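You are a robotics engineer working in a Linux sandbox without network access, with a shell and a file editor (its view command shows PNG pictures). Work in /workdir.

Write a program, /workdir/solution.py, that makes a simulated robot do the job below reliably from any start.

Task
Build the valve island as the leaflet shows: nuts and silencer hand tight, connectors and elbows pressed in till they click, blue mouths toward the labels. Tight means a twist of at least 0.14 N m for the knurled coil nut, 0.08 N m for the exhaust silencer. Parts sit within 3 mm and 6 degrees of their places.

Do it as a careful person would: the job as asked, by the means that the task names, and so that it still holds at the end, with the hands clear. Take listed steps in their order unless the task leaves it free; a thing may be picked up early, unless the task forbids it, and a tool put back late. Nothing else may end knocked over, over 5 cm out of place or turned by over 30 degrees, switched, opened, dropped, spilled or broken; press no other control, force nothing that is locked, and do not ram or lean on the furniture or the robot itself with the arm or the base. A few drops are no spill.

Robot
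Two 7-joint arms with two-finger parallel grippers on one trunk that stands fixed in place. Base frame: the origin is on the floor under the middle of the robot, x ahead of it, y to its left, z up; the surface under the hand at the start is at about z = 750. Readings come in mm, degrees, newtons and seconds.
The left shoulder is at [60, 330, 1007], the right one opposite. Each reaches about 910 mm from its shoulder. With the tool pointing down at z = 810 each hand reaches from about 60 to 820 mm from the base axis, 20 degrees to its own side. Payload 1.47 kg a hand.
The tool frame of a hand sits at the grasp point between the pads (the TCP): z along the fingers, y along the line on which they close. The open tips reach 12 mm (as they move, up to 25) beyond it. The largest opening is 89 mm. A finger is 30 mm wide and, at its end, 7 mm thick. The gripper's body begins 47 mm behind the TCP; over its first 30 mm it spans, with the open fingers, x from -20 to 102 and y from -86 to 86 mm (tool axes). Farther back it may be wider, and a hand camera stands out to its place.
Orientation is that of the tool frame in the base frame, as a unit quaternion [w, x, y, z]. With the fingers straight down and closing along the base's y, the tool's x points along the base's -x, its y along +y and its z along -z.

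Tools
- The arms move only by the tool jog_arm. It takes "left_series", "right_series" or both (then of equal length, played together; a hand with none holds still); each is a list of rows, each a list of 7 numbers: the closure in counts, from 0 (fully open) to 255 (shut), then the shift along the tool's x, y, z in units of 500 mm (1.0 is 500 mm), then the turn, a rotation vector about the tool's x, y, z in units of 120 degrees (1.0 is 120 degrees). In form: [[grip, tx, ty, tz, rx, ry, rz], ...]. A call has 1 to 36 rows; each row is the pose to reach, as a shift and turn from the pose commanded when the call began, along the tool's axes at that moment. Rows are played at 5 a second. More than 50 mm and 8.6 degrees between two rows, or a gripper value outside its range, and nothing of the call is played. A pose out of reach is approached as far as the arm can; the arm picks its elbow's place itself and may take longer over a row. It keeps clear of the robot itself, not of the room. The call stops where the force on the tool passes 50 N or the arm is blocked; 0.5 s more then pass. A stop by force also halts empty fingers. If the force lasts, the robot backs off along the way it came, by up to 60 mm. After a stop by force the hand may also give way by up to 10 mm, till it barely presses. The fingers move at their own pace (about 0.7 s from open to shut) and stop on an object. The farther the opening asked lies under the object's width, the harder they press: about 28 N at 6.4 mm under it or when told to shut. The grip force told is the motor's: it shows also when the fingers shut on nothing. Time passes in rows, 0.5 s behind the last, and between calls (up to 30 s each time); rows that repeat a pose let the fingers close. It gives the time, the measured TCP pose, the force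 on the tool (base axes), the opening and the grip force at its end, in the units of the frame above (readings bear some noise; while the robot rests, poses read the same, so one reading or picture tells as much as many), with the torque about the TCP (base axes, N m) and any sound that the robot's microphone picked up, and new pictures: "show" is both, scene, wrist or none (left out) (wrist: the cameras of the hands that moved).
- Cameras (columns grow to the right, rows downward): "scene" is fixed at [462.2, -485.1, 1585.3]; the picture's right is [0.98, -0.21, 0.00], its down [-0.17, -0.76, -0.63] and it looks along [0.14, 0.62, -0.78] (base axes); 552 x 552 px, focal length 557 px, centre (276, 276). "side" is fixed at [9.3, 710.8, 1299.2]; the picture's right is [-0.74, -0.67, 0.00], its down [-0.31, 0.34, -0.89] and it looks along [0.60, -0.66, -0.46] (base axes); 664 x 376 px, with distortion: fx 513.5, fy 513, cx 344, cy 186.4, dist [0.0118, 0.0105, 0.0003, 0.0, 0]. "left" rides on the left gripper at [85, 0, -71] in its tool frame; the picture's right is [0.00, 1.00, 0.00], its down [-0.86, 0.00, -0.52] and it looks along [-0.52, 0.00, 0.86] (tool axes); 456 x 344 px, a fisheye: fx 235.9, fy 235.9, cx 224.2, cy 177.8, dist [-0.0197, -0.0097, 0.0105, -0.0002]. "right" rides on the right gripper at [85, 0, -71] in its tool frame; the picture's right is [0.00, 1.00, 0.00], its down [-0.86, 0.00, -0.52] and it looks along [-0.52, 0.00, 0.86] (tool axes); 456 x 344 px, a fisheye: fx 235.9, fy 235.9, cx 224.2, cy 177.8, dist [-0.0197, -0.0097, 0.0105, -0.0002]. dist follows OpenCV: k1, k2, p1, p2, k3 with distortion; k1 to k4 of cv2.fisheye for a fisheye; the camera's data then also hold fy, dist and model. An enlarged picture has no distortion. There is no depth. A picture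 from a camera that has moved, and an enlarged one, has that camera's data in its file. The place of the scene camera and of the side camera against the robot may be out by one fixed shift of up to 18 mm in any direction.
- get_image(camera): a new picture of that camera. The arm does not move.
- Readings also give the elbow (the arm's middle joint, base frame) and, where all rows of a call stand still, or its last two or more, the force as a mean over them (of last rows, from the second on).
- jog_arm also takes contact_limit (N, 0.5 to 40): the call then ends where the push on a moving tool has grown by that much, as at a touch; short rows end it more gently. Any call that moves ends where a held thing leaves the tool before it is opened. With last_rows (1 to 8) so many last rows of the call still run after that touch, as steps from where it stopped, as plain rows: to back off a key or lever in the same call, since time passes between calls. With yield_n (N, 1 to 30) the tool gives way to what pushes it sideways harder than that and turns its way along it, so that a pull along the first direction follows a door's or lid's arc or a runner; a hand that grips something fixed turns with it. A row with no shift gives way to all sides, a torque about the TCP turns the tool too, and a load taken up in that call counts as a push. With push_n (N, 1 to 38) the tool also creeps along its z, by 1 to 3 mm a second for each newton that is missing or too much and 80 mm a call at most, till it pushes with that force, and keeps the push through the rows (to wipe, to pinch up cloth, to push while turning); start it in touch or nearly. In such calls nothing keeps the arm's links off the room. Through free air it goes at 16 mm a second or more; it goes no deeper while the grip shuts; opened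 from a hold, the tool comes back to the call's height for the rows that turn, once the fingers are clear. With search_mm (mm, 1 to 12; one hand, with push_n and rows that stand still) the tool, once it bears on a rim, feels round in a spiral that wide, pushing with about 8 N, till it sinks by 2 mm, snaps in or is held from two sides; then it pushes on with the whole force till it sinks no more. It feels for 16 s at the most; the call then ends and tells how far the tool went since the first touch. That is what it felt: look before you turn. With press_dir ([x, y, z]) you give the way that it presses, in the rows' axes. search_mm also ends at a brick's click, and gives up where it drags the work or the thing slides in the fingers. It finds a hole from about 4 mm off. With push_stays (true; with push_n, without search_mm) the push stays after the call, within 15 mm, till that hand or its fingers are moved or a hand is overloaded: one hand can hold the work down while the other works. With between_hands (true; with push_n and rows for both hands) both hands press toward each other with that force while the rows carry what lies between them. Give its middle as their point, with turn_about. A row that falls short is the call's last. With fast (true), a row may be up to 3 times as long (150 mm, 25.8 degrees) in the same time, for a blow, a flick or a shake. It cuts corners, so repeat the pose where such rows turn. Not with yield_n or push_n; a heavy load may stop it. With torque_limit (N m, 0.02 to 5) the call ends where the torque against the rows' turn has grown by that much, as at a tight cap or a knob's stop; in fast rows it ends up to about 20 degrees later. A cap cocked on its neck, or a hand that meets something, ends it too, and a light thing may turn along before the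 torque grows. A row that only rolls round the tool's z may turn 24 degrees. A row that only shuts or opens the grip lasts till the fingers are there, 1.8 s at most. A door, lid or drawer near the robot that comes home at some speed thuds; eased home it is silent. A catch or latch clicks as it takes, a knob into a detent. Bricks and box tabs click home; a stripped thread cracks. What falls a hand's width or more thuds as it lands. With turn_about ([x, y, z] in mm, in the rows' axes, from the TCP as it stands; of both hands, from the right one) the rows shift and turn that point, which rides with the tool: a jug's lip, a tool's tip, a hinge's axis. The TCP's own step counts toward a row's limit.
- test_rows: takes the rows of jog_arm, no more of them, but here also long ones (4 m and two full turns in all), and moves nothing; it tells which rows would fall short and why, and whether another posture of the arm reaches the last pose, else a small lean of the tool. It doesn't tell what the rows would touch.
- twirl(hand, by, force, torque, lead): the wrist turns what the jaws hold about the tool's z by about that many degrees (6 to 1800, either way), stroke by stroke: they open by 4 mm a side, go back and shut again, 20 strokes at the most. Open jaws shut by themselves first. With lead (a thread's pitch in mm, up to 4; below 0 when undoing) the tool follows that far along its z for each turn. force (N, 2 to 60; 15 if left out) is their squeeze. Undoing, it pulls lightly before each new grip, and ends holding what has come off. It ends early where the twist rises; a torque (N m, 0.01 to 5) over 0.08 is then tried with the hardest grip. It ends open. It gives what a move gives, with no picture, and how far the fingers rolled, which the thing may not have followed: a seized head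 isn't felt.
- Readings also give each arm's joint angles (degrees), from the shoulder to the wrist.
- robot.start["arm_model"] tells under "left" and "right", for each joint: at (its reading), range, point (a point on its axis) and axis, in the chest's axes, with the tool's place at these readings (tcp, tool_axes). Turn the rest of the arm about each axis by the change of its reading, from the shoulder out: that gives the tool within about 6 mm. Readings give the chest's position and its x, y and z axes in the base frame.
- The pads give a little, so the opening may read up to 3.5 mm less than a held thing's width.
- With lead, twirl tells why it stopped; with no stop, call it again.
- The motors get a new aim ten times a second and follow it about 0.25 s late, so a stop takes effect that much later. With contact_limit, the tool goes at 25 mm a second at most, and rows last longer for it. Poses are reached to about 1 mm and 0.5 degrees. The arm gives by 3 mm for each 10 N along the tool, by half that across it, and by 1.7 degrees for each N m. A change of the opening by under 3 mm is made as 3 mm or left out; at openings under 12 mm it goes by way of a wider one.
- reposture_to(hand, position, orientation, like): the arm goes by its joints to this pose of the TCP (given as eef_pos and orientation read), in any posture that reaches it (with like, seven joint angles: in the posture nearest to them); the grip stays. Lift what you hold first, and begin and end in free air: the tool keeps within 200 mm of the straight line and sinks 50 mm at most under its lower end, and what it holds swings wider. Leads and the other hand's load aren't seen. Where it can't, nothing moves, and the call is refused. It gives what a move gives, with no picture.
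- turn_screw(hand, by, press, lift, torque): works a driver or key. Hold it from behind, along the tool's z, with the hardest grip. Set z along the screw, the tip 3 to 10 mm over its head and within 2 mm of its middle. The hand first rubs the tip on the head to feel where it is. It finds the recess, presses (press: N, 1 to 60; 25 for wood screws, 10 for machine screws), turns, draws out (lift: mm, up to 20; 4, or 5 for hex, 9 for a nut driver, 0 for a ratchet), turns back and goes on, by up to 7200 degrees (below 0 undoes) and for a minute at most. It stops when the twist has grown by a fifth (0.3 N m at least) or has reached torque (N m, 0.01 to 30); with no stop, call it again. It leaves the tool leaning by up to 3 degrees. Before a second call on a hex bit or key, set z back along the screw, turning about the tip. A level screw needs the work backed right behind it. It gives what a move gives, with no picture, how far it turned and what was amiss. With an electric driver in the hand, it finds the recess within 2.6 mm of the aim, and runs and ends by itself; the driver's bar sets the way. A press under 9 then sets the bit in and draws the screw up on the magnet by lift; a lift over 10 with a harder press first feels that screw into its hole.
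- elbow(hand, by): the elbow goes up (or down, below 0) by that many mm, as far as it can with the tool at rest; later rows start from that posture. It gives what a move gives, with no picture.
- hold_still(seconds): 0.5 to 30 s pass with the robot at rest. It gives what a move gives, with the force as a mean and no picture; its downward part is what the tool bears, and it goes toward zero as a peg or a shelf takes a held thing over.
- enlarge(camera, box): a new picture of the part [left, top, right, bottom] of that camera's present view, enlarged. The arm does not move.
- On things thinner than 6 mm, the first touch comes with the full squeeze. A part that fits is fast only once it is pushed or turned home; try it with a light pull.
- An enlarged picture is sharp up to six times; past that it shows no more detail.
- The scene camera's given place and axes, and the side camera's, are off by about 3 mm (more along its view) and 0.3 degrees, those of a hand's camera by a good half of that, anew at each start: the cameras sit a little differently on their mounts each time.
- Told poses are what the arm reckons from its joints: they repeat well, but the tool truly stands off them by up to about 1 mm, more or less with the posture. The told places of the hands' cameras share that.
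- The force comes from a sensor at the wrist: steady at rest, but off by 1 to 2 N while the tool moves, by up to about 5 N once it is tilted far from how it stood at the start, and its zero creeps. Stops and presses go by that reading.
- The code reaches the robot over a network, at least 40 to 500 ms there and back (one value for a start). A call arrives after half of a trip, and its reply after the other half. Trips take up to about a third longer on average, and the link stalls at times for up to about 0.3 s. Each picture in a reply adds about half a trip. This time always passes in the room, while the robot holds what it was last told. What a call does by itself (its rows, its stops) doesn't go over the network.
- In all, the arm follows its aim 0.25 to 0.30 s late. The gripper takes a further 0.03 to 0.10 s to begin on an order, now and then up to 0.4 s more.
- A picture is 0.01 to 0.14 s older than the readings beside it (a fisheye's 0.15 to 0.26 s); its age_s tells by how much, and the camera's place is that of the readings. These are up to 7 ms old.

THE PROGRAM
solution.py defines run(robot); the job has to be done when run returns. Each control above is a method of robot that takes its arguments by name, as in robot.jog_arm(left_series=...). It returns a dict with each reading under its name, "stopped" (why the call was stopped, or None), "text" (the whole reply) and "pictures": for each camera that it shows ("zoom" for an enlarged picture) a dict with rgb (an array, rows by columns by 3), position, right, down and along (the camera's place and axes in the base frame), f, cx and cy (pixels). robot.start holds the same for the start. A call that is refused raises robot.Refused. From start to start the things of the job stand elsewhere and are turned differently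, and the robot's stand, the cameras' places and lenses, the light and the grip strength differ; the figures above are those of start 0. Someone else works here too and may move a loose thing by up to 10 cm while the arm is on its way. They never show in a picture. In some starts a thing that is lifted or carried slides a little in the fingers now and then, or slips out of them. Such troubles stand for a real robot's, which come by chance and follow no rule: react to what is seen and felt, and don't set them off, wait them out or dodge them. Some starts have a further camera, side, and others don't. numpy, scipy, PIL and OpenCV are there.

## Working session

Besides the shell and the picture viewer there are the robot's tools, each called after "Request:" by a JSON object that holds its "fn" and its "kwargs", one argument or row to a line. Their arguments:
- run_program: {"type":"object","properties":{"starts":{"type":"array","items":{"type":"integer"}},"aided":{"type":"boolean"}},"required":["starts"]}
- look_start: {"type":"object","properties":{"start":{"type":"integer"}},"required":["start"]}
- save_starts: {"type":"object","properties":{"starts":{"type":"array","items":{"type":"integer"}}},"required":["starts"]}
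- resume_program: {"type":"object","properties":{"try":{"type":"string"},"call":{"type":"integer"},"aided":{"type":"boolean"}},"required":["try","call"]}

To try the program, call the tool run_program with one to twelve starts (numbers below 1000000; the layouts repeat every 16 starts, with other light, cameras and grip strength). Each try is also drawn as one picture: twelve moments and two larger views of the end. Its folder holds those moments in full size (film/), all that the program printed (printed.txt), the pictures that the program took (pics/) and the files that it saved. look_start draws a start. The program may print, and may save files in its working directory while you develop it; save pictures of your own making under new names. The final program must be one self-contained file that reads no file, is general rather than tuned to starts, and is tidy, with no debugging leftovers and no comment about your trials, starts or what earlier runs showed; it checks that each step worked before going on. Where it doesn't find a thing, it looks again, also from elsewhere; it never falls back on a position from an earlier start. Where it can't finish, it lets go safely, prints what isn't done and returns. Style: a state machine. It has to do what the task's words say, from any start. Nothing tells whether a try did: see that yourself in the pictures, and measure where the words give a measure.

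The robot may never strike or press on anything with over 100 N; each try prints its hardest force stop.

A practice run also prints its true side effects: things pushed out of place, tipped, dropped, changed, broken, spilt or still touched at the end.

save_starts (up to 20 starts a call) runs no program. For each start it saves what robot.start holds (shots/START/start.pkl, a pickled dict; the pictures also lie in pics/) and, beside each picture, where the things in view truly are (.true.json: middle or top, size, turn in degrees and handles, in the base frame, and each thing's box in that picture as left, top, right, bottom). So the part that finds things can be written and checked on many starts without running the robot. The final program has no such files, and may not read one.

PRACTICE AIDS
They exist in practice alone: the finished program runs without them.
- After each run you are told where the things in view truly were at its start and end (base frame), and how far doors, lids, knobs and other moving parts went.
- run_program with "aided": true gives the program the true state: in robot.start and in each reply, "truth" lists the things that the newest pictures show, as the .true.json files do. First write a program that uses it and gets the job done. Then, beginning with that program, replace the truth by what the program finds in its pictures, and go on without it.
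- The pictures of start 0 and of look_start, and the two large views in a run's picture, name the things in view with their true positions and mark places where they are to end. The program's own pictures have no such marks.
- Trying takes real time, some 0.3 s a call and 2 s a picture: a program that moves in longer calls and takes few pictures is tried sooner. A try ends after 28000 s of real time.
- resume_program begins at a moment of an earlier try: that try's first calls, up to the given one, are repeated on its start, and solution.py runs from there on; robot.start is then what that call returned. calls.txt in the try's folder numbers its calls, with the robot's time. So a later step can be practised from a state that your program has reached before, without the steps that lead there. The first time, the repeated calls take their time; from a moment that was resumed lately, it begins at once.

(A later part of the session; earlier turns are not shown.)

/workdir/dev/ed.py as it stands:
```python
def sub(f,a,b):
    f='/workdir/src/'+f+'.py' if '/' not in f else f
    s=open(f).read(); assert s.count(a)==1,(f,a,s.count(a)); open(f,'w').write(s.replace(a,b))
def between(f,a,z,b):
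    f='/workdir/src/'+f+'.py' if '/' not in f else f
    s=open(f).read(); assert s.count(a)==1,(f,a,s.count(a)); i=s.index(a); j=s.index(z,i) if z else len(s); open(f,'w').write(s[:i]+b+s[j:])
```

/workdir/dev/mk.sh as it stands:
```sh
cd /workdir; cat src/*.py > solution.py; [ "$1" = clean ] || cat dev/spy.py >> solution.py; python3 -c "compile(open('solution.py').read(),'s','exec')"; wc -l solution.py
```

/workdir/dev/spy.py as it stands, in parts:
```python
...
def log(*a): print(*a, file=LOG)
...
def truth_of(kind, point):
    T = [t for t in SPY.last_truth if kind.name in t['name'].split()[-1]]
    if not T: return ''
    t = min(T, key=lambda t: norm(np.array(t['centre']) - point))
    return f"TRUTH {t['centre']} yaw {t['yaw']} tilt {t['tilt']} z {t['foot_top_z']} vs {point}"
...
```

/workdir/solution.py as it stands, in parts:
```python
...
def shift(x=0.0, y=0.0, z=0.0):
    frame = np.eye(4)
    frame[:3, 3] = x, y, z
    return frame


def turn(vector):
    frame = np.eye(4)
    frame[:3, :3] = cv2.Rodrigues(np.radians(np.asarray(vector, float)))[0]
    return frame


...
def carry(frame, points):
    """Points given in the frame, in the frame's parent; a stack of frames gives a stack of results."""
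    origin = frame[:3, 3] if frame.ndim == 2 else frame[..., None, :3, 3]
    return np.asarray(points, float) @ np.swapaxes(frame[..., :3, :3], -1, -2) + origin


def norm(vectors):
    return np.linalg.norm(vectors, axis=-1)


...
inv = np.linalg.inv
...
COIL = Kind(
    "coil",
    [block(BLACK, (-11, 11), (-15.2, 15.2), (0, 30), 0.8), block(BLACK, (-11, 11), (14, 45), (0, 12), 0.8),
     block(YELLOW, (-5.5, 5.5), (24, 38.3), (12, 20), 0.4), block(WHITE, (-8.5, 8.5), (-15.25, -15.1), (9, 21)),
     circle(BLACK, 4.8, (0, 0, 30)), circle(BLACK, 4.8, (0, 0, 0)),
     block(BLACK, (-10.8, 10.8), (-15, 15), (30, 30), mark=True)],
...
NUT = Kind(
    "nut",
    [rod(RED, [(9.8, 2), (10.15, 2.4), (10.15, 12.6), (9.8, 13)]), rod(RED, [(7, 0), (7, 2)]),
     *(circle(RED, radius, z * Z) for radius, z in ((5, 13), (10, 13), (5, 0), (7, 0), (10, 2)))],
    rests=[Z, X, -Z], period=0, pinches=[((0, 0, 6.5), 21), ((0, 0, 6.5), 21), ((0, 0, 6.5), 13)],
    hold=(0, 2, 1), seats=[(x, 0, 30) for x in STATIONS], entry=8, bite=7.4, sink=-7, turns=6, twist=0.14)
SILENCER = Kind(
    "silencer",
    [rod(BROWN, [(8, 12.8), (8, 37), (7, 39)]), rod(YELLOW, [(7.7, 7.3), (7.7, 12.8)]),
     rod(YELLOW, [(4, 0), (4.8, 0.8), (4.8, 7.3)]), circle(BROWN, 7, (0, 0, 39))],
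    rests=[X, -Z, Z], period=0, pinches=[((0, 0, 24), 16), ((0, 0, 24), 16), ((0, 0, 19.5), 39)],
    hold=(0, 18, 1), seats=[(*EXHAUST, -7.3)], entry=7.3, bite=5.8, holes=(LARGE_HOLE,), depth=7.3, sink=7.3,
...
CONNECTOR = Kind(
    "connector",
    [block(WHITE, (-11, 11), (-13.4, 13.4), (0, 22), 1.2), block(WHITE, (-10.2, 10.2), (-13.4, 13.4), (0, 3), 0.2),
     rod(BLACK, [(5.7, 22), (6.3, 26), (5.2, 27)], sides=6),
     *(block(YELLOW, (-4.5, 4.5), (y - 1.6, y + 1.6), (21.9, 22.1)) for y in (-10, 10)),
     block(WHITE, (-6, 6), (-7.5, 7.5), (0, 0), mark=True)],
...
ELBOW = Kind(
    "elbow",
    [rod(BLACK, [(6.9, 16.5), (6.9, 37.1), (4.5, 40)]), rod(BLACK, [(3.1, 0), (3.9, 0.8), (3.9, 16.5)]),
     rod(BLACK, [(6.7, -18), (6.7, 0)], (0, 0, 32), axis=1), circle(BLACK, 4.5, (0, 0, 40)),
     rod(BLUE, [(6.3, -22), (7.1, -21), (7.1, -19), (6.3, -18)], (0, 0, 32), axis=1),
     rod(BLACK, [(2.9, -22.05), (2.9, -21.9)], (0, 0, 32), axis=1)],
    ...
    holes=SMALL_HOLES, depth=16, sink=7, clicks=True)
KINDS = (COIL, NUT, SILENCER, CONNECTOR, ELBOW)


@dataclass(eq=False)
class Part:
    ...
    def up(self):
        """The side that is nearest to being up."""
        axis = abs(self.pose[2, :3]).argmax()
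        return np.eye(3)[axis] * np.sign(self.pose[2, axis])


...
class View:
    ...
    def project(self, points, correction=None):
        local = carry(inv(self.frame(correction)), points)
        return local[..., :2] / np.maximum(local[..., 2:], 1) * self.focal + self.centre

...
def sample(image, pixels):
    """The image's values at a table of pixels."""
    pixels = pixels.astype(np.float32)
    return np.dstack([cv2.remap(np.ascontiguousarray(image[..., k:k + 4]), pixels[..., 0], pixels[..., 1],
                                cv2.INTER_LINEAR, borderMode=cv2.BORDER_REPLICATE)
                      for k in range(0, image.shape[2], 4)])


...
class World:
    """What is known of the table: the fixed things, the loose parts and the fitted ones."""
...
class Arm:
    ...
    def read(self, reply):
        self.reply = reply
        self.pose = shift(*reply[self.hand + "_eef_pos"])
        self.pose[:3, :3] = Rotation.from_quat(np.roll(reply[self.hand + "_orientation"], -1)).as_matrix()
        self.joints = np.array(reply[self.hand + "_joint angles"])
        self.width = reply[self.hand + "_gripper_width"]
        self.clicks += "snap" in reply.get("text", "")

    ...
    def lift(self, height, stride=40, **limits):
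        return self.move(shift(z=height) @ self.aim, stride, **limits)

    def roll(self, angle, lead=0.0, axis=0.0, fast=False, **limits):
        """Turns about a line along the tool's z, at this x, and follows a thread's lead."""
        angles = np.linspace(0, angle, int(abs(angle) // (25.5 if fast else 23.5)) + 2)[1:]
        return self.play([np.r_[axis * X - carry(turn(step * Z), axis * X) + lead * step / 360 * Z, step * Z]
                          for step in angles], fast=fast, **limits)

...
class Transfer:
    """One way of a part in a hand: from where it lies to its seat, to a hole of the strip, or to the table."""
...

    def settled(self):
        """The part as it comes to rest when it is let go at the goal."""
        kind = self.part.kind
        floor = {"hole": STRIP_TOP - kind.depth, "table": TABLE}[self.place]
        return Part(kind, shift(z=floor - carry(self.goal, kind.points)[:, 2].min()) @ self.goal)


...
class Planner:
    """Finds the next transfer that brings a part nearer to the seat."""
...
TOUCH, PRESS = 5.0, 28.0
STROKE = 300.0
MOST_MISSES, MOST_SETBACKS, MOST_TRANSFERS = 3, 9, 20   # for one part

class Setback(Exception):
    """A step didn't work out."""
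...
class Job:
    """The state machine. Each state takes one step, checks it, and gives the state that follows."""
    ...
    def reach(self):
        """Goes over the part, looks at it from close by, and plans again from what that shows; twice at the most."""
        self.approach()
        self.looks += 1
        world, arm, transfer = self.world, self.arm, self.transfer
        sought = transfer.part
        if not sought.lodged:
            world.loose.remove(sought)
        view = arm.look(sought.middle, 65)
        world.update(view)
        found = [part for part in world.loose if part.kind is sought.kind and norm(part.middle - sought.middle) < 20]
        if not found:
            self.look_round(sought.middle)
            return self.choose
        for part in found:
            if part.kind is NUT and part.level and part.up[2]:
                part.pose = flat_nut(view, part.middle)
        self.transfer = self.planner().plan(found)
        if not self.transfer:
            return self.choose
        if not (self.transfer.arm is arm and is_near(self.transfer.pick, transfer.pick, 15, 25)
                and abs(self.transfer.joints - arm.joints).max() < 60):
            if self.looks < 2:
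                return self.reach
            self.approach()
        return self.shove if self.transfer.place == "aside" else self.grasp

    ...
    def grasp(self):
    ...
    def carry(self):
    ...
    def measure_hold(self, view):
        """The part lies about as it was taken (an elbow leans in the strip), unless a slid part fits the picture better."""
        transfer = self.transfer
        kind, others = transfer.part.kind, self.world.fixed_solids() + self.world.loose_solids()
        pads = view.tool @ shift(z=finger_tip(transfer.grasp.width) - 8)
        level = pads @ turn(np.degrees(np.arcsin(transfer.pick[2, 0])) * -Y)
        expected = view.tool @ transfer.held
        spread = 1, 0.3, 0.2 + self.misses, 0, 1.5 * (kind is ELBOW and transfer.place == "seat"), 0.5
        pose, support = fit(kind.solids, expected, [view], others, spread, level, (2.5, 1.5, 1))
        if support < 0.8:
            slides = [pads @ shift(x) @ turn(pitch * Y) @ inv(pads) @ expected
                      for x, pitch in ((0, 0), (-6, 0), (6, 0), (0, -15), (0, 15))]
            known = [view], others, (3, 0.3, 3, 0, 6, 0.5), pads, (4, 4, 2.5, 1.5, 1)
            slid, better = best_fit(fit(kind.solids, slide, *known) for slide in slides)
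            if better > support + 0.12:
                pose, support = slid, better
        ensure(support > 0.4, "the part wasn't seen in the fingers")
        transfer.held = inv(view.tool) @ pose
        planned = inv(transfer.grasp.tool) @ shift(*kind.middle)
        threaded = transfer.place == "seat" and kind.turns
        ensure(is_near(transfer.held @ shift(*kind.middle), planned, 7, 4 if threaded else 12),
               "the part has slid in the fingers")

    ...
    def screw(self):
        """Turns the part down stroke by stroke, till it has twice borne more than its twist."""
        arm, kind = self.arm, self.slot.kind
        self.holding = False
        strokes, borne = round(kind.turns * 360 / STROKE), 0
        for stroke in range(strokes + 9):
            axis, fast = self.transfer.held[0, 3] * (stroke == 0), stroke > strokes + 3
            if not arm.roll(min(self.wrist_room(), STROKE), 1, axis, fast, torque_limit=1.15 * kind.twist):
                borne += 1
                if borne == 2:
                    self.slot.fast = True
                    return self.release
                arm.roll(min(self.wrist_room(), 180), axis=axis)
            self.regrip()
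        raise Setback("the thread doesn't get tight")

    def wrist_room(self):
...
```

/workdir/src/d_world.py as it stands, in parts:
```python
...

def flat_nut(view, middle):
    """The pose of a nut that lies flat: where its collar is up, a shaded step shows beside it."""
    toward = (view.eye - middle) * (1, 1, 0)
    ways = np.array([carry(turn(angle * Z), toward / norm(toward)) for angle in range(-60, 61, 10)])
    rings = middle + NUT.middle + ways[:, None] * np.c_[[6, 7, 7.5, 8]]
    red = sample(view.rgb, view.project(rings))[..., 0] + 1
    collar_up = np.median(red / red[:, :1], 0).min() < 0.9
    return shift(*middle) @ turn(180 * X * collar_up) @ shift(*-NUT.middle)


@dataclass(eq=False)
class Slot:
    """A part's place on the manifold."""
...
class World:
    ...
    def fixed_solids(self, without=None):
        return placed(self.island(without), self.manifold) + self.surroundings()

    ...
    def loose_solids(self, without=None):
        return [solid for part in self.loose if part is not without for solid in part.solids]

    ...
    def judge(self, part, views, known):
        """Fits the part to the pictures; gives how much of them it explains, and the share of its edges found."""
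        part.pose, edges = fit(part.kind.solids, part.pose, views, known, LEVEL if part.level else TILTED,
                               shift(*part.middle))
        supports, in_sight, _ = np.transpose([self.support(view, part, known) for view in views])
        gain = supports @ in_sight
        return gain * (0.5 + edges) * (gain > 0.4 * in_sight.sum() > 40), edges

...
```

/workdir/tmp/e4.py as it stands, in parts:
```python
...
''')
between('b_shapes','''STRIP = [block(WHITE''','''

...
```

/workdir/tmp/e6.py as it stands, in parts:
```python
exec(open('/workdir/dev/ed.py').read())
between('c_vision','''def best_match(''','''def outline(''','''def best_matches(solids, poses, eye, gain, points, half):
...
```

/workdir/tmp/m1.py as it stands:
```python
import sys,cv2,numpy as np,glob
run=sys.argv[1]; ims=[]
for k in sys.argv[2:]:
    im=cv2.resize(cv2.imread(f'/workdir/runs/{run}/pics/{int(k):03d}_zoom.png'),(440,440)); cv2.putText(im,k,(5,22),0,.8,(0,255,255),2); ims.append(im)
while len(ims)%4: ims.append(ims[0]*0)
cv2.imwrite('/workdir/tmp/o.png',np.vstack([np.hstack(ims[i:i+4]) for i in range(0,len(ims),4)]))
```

```bash
cd /workdir; cp solution.py tmp/solution_044.py; cat > tmp/e1.py <<'E'
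exec(open('/workdir/dev/ed.py').read())
import re
s=open('/workdir/src/d_world.py').read()
a=s.index('def flat_nut'); z=s.index('@dataclass(eq=False)\nclass Slot')
s=s[:a]+'''def shows_collar(view, pose):
    """Whether a flat nut has its collar up: then a shaded step runs between its bore and its rim."""
    top = carry(pose, 7.5 * Z) + 5.5 * Z
    toward = (view.eye - top) * (1, 1, 0)
    ways = np.array([carry(turn(angle * Z), toward / norm(toward)) for angle in range(-70, 71, 10)])
    light = sample(view.rgb, view.project(top + ways[:, None] * np.c_[4.5:9.6:0.25])).sum(2) + 1
    brim = np.minimum(np.maximum.accumulate(light, 1), np.maximum.accumulate(light[:, ::-1], 1)[:, ::-1])
    return np.median((brim - light).max(1) / light.max(1)) > 0.065


'''+s[z:]
open('/workdir/src/d_world.py','w').write(s)
sub('b_shapes','''KINDS = (COIL, NUT, SILENCER, CONNECTOR, ELBOW)
''','''KINDS = (COIL, NUT, SILENCER, CONNECTOR, ELBOW)
NUT_FLIP = shift(*2 * NUT.middle) @ turn(180 * X)   # turns a nut over in its place
''')
sub('f_plan','''    def settled(self):''','''    def flip_nut(self):
        """Notes that the nut in the fingers is the other way up than it was taken to be."""
        self.part, self.held = Part(NUT, self.part.pose @ NUT_FLIP), self.held @ NUT_FLIP
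        self.grasp = replace(self.grasp, tool=NUT_FLIP @ self.grasp.tool)

    def settled(self):''')
sub('g_job','''            if part.kind is NUT and part.level and part.up[2]:
                part.pose = flat_nut(view, part.middle)
''','''            flat_nut = part.kind is NUT and part.level and part.up[2]
            if flat_nut and (part.up[2] < 0) != (sought.up[2] < 0 or shows_collar(view, part.pose)):
                part.pose = part.pose @ NUT_FLIP
                world.judge(part, [view], world.fixed_solids() + world.loose_solids(part))
''')
sub('g_job','''        transfer.held = inv(view.tool) @ pose
''','''        transfer.held = inv(view.tool) @ pose
        if kind is NUT and shows_collar(view, pose):
            transfer.flip_nut()
            raise Setback("the nut is upside down")
''')
sub('g_job','''        raise Setback("the thread doesn't get tight")
''','''        self.holding = arm.lift(15, stride=5, contact_limit=2 * TOUCH)
        if kind is NUT:
            self.transfer.flip_nut()
        raise Setback("the thread doesn't get tight")
''')
sub('g_job','''        """Turns the part down stroke by stroke, till it has twice borne more than its twist."""
''','''        """Turns the part down stroke by stroke, till it has twice borne more than its twist.

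        One that only spins is taken off again; if it is a nut, it will be tried the other way up.
        """
''')
sub('g_job','MOST_TRANSFERS = 3, 9, 20','MOST_TRANSFERS = 3, 12, 26')
sub('e_arm','''        angles = np.linspace(0, angle, int(abs(angle) // (25.5 if fast else 23.5)) + 2)[1:]
''','''        stride = 25.5 if fast else 23.5 if abs(axis) < 1.5 else 8.5
        angles = np.linspace(0, angle, int(abs(angle) // stride) + 2)[1:]
''')
E
python3 tmp/e1.py; sh dev/mk.sh clean; diff tmp/solution_044.py solution.py | grep -c '^>'; python3 tmp/m1.py 044_start163 $(python3 - <<'E'
import glob
P=sorted(int(p.split('/')[-1].split('_')[0]) for p in glob.glob('/workdir/runs/044_start163/pics/*_zoom.png'))
import sys
print(P,file=sys.stderr); print(P[-1])
E
)
```

```text
1955 solution.py
31[5, 7, 10, 13, 16, 18, 25, 27, 30, 33, 36, 38, 42, 46, 49, 54, 61, 65, 69, 74, 79, 83, 86, 91, 102, 109, 114, 124, 131, 137, 147, 154, 158, 167, 176, 187, 193, 199, 208, 260, 265, 274, 277, 280, 282, 285, 287, 292, 294, 297, 300, 303, 305, 309, 312, 315, 321, 324, 327, 331, 341, 392, 396, 406, 456, 460, 469, 477, 485, 536, 542, 551, 560, 569, 608, 613, 623, 632, 641, 649, 655, 659, 667, 678, 687, 696, 702, 711, 723, 732, 740, 744, 753, 763, 772, 782, 784, 787, 789, 792, 794, 799, 801, 805, 807, 810, 812, 816, 819, 822, 826, 829, 832, 838, 847, 855, 859, 869, 880, 889, 897, 902, 912, 922, 932, 941, 947, 956, 966, 976, 985, 994, 1003, 1008, 1017, 1026, 1036, 1046, 1055, 1064, 1069, 1072, 1075]
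```

```bash
cd /workdir; python3 tmp/m1.py 044_start163 265 274 312 327 753 763 772 819 822 838 847 855
```

```text
(no output)
```

View /workdir/tmp/o.png

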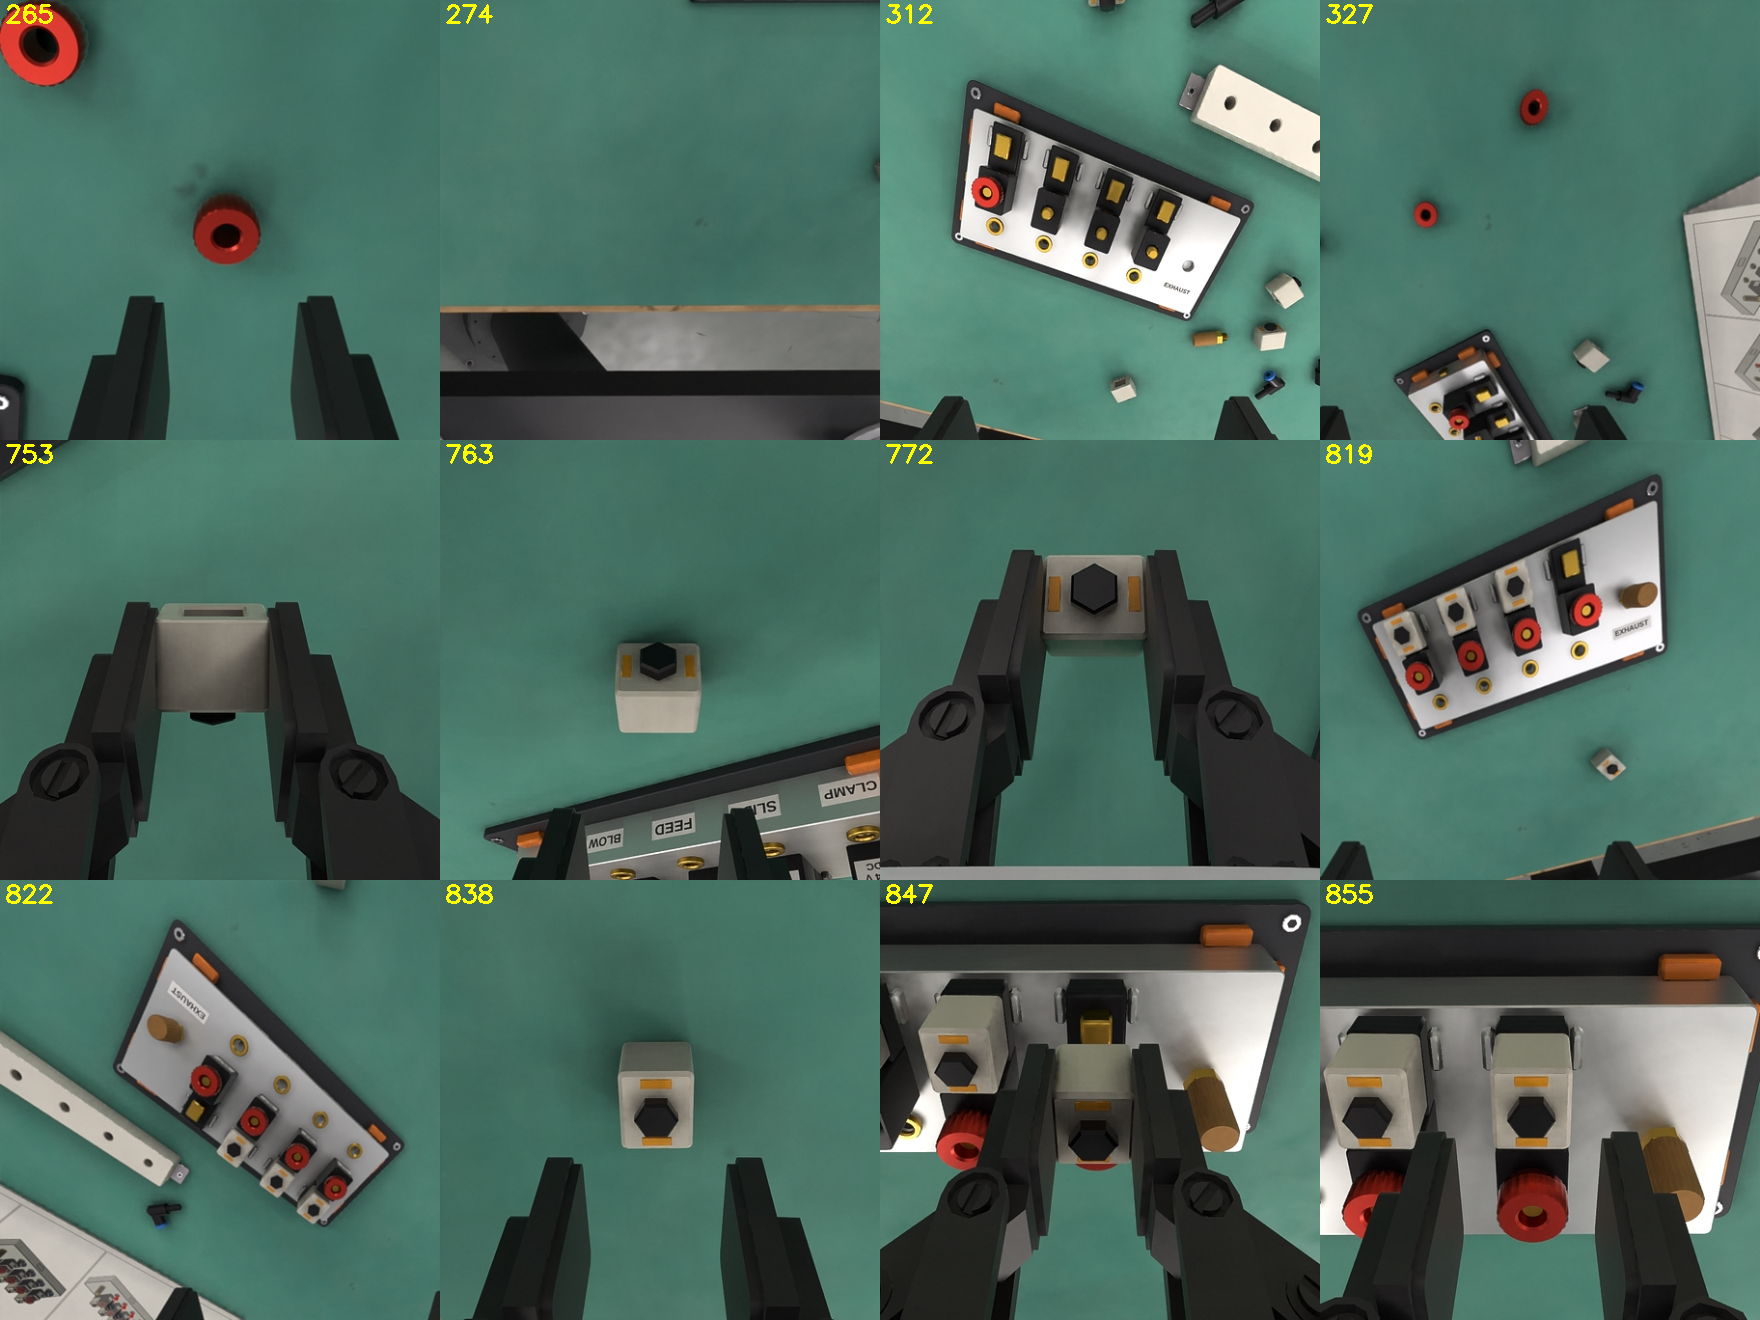

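```bash
cd /workdir; python3 -c "
import cv2; print(cv2.imread('runs/044_start167/pics/000_left.png').sum())"; cat > dev/inject2.py <<'E'

# ---- practice only: turns a nut over on purpose, three times, and blinds the collar test in turn
_shows, _update, _plan_, _release, _choose, _flip = shows_collar, World.update, Planner.plan, Job.release, Job.choose, Transfer.flip_nut
S = dict(forced=False, reversed=0, caught=0, at=None)
def _plain(): return norm(JOB.world.manifold[:2, 3] - (562, 62)) < 10
def shows_collar(view, pose):
    real, who = _shows(view, pose), sys._getframe(1).f_code.co_name
    said = real
    if not _plain():
        if not S['forced']: said = True
        elif S['reversed'] == 2 and S['caught'] == 0 and who == 'reach': said = False
        elif S['reversed'] == 3 and S['caught'] == 1: said = False
    log(f'    COLLAR #{SPY.n} {who} real {real} said {said}', truth_of(NUT, carry(pose, NUT.middle)))
    return said
def update_(self, view):
    _update(self, view)
    if sys._getframe(1).f_code.co_name == 'reach' and not _plain() and S['forced'] and S['reversed'] < 3:
        for p in self.loose:
            if p.kind is NUT and not p.up[2] and norm(p.middle - JOB.transfer.part.middle) < 20: p.pose = p.pose @ NUT_FLIP; log('INJECT reversed')
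def plan_(self, parts):
    if S['at'] is not None and not _plain(): parts = [p for p in parts if norm(p.middle - S['at']) < 45] or parts
    return _plan_(self, parts)
def release_(self):
    t = self.transfer
    if t.part.kind is NUT and t.place == 'table':
        S['at'] = t.settled().middle
        if t.part.up[2] and not t.settled().up[2]: S['forced'] = True
        elif not t.part.up[2] and t.settled().up[2] and S['forced'] and S['reversed'] < 3: S['reversed'] += 1
        log('INJECT state', S)
    return _release(self)
def flip_(self): S['caught'] += 1; log('INJECT caught'); _flip(self)
def choose_(self):
    if self.world.slots[7 if _plain() else 4].filled: return self.withdraw
    return _choose(self)
release_.__name__, choose_.__name__ = 'release', 'choose'
World.update, Planner.plan, Job.release, Job.choose, Transfer.flip_nut = update_, plan_, release_, choose_, flip_
E
sh dev/mk.sh && cat dev/inject2.py >> solution.py && python3 -c "exec(open('solution.py').read())" && rm -f log.txt
```

```text
54825317
2032 solution.py
```

Request:
{"fn": "run_program", "kwargs": {
  "starts": [167,97,110,136],
  "aided": true
}}

```text
start 167: the program ran to its end; ended at 911 s after 475 calls; force stops 0; side effects: none; picture: runs/045_start167/film.png
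truly, at the start (base frame, mm): valve coil middle [470.0, 239.0, 765.0], turned -169.0 degrees; valve coil middle [436.0, 136.0, 765.0], turned -157.0 degrees; valve coil middle [582.0, 234.0, 765.0], turned -169.0 degrees; valve coil middle [633.0, 149.0, 765.0], turned -17.0 degrees; knurled coil nut middle [430.0, -13.0, 756.0], turned 2.0 degrees; knurled coil nut middle [758.0, 55.0, 756.0], turned 5.0 degrees; knurled coil nut middle [535.0, 282.0, 756.0], turned -152.0 degrees; knurled coil nut middle [606.0, 345.0, 756.0], turned 33.0 degrees; coil connector middle [725.0, -272.0, 761.0], turned -129.0 degrees; coil connector middle [451.0, -288.0, 761.0], turned -136.0 degrees; coil connector middle [684.0, -389.0, 761.0], turned 115.0 degrees; coil connector middle [759.0, -219.0, 761.0], turned -80.0 degrees; air elbow middle [757.0, -130.0, 757.0], turned 142.0 degrees; air elbow middle [541.0, -268.0, 757.0], turned -60.0 degrees; air elbow middle [639.0, 79.0, 759.0], turned 8.0 degrees; air elbow middle [421.0, 55.0, 757.0], turned -142.0 degrees
truly, at the end (base frame, mm): valve coil middle [577.0, -73.0, 797.0], turned -90.0 degrees; valve coil middle [577.0, 17.0, 797.0], turned -90.0 degrees; valve coil middle [577.0, -28.0, 797.0], turned -90.0 degrees; valve coil middle [576.0, 62.0, 797.0], turned -90.0 degrees; knurled coil nut middle [562.0, 62.0, 818.0], turned 45.0 degrees; knurled coil nut middle [562.0, -73.0, 818.0], turned -44.0 degrees; knurled coil nut middle [562.0, 17.0, 818.0], turned 173.0 degrees; knurled coil nut middle [562.0, -28.0, 818.0], turned -8.0 degrees; coil connector middle [725.0, -272.0, 761.0], turned -129.0 degrees; coil connector middle [451.0, -288.0, 761.0], turned -136.0 degrees; coil connector middle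 [684.0, -389.0, 761.0], turned 115.0 degrees; coil connector middle [759.0, -219.0, 761.0], turned -80.0 degrees; air elbow middle [757.0, -130.0, 757.0], turned 142.0 degrees; air elbow middle [541.0, -268.0, 757.0], turned -60.0 degrees; air elbow middle [639.0, 79.0, 759.0], turned 8.0 degrees; air elbow middle [421.0, 55.0, 757.0], turned -142.0 degrees
carry: stopped (left hand): the held thing left the tool; the commanded pose is now the measured one
Not done: silencer not in place, connector not in place, connector not in place, connector not in place, connector not in place, elbow not in place, elbow not in place, elbow not in place, elbow not in place

start 97: the program ran to its end; ended at 806 s after 522 calls; force stops 0; side effects: none; picture: runs/045_start97/film.png
truly, at the start (base frame, mm): valve coil middle [365.0, 29.0, 765.0], turned -46.0 degrees; valve coil middle [565.0, 200.0, 765.0], turned 102.0 degrees; valve coil middle [453.0, 165.0, 765.0], turned -17.0 degrees; valve coil middle [629.0, 286.0, 765.0], turned 139.0 degrees; knurled coil nut middle [621.0, 144.0, 756.0], turned 4.0 degrees; knurled coil nut middle [690.0, 147.0, 756.0], turned 162.0 degrees; knurled coil nut middle [377.0, 333.0, 756.0], turned -139.0 degrees; knurled coil nut middle [373.0, 186.0, 756.0], turned 1.0 degrees; coil connector middle [308.0, -162.0, 761.0], turned 6.0 degrees; coil connector middle [544.0, -371.0, 761.0], turned -115.0 degrees; coil connector middle [436.0, -217.0, 761.0], turned 41.0 degrees; coil connector middle [290.0, -255.0, 761.0], turned -118.0 degrees; air elbow middle [659.0, -31.0, 757.0], turned 129.0 degrees; air elbow middle [702.0, -129.0, 757.0], turned 105.0 degrees; air elbow middle [621.0, 67.0, 757.0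], turned 119.0 degrees; air elbow middle [369.0, -64.0, 757.0], turned -164.0 degrees
truly, at the end (base frame, mm): valve coil middle [527.0, 62.0, 797.0], turned -90.0 degrees; valve coil middle [527.0, -27.0, 797.0], turned -90.0 degrees; valve coil middle [527.0, 17.0, 797.0], turned -90.0 degrees; valve coil middle [527.0, -73.0, 797.0], turned -90.0 degrees; knurled coil nut middle [561.0, 271.0, 756.0], turned -24.0 degrees; knurled coil nut middle [512.0, 62.0, 818.0], turned 131.0 degrees; knurled coil nut middle [377.0, 333.0, 756.0], turned -139.0 degrees; knurled coil nut middle [373.0, 186.0, 756.0], turned 1.0 degrees; coil connector middle [308.0, -162.0, 761.0], turned 6.0 degrees; coil connector middle [544.0, -371.0, 761.0], turned -115.0 degrees; coil connector middle [436.0, -217.0, 761.0], turned 41.0 degrees; coil connector middle [290.0, -255.0, 761.0], turned -118.0 degrees; air elbow middle [659.0, -31.0, 757.0], turned 129.0 degrees; air elbow middle [702.0, -129.0, 757.0], turned 105.0 degrees; air elbow middle [621.0, 67.0, 757.0], turned 119.0 degrees; air elbow middle [369.0, -64.0, 757.0], turned -164.0 degrees
grasp: the part isn't held as it should be
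grasp: the part isn't held as it should be
grasp: the part isn't held as it should be
grasp: the part isn't held as it should be
Not done: nut not in place, nut not in place, nut not in place, silencer not in place, connector not in place, connector not in place, connector not in place, connector not in place, elbow not in place, elbow not in place, elbow not in place, elbow not in place

start 110: the program ran to its end; ended at 1657 s after 951 calls; force stops 0; side effects: none; picture: runs/045_start110/film.png
truly, at the start (base frame, mm): valve coil middle [621.0, 204.0, 765.0], turned 109.0 degrees; valve coil middle [512.0, 247.0, 765.0], turned 100.0 degrees; valve coil middle [730.0, -8.0, 765.0], turned 161.0 degrees; valve coil middle [478.0, 185.0, 765.0], turned 64.0 degrees; knurled coil nut middle [561.0, 326.0, 756.0], turned 39.0 degrees; knurled coil nut middle [371.0, 146.0, 756.0], turned -38.0 degrees; knurled coil nut middle [675.0, 99.0, 756.0], turned -78.0 degrees; knurled coil nut middle [637.0, 21.0, 756.0], turned 120.0 degrees; coil connector middle [670.0, -65.0, 761.0], turned 142.0 degrees; coil connector middle [541.0, -230.0, 761.0], turned -73.0 degrees; coil connector middle [673.0, -125.0, 761.0], turned 56.0 degrees; coil connector middle [400.0, -53.0, 761.0], turned 106.0 degrees; air elbow middle [724.0, -197.0, 757.0], turned 131.0 degrees; air elbow middle [455.0, -231.0, 757.0], turned -122.0 degrees; air elbow middle [368.0, 39.0, 757.0], turned -141.0 degrees; air elbow middle [585.0, -100.0, 759.0], turned 15.0 degrees
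truly, at the end (base frame, mm): 
grasp: the part isn't held as it should be
grasp: the part isn't held as it should be
grasp: the part isn't held as it should be
grasp: the part isn't held as it should be
grasp: the part isn't held as it should be
grasp: the part isn't held as it should be
grasp: the part isn't held as it should be
grasp: the part isn't held as it should be
grasp: the part isn't held as it should be
grasp: the part isn't held as it should be
grasp: the part isn't held as it should be
grasp: the part isn't held as it should be
Not done: nut not in place, nut not in place, nut not in place, nut not in place, silencer not in place, connector not in place, connector not in place, connector not in place, connector not in place, elbow not in place, elbow not in place, elbow not in place, elbow not in place

start 136: the program ran to its end; ended at 1511 s after 944 calls; force stops 0; side effects: none; picture: runs/045_start136/film.png
truly, at the start (base frame, mm): valve coil middle [353.0, -30.0, 765.0], turned -76.0 degrees; valve coil middle [494.0, 202.0, 765.0], turned 93.0 degrees; valve coil middle [664.0, 249.0, 765.0], turned -159.0 degrees; valve coil middle [399.0, 269.0, 765.0], turned 136.0 degrees; knurled coil nut middle [431.0, 85.0, 756.0], turned 18.0 degrees; knurled coil nut middle [373.0, -101.0, 756.0], turned 133.0 degrees; knurled coil nut middle [598.0, 94.0, 756.0], turned 126.0 degrees; knurled coil nut middle [367.0, 58.0, 756.0], turned -125.0 degrees; coil connector middle [528.0, -446.0, 761.0], turned -94.0 degrees; coil connector middle [350.0, -209.0, 761.0], turned 53.0 degrees; coil connector middle [673.0, -96.0, 761.0], turned 154.0 degrees; coil connector middle [768.0, -297.0, 761.0], turned 83.0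 degrees; air elbow middle [677.0, -271.0, 757.0], turned -95.0 degrees; air elbow middle [666.0, -29.0, 757.0], turned -6.0 degrees; air elbow middle [531.0, -302.0, 757.0], turned 141.0 degrees; air elbow middle [308.0, -378.0, 757.0], turned -57.0 degrees
truly, at the end (base frame, mm): valve coil middle [526.0, 12.0, 797.0], turned -90.0 degrees; valve coil middle [527.0, -34.0, 797.0], turned -90.0 degrees; valve coil middle [527.0, -79.0, 797.0], turned -90.0 degrees; valve coil middle [527.0, -123.0, 797.0], turned -90.0 degrees; knurled coil nut middle [431.0, 85.0, 756.0], turned 18.0 degrees; knurled coil nut middle [387.0, -166.0, 756.0], turned -70.0 degrees; knurled coil nut middle [598.0, 94.0, 756.0], turned 126.0 degrees; knurled coil nut middle [367.0, 58.0, 756.0], turned -125.0 degrees; coil connector middle [528.0, -446.0, 761.0], turned -94.0 degrees; coil connector middle [350.0, -209.0, 761.0], turned 53.0 degrees; coil connector middle [673.0, -96.0, 761.0], turned 154.0 degrees; coil connector middle [768.0, -297.0, 761.0], turned 83.0 degrees; air elbow middle [677.0, -271.0, 757.0], turned -95.0 degrees; air elbow middle [666.0, -29.0, 757.0], turned -6.0 degrees; air elbow middle [531.0, -302.0, 757.0], turned 141.0 degrees; air elbow middle [308.0, -378.0, 757.0], turned -57.0 degrees
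grasp: the part isn't held as it should be
grasp: the part isn't held as it should be
grasp: the part isn't held as it should be
grasp: the part isn't held as it should be
grasp: the part isn't held as it should be
grasp: the part isn't held as it should be
grasp: the part isn't held as it should be
grasp: the part isn't held as it should be
grasp: the part isn't held as it should be
grasp: the part isn't held as it should be
grasp: the part isn't held as it should be
grasp: the part isn't held as it should be
Not done: nut not in place, nut not in place, nut not in place, nut not in place, silencer not in place, connector not in place, connector not in place, connector not in place, connector not in place, elbow not in place, elbow not in place, elbow not in place, elbow not in place
```

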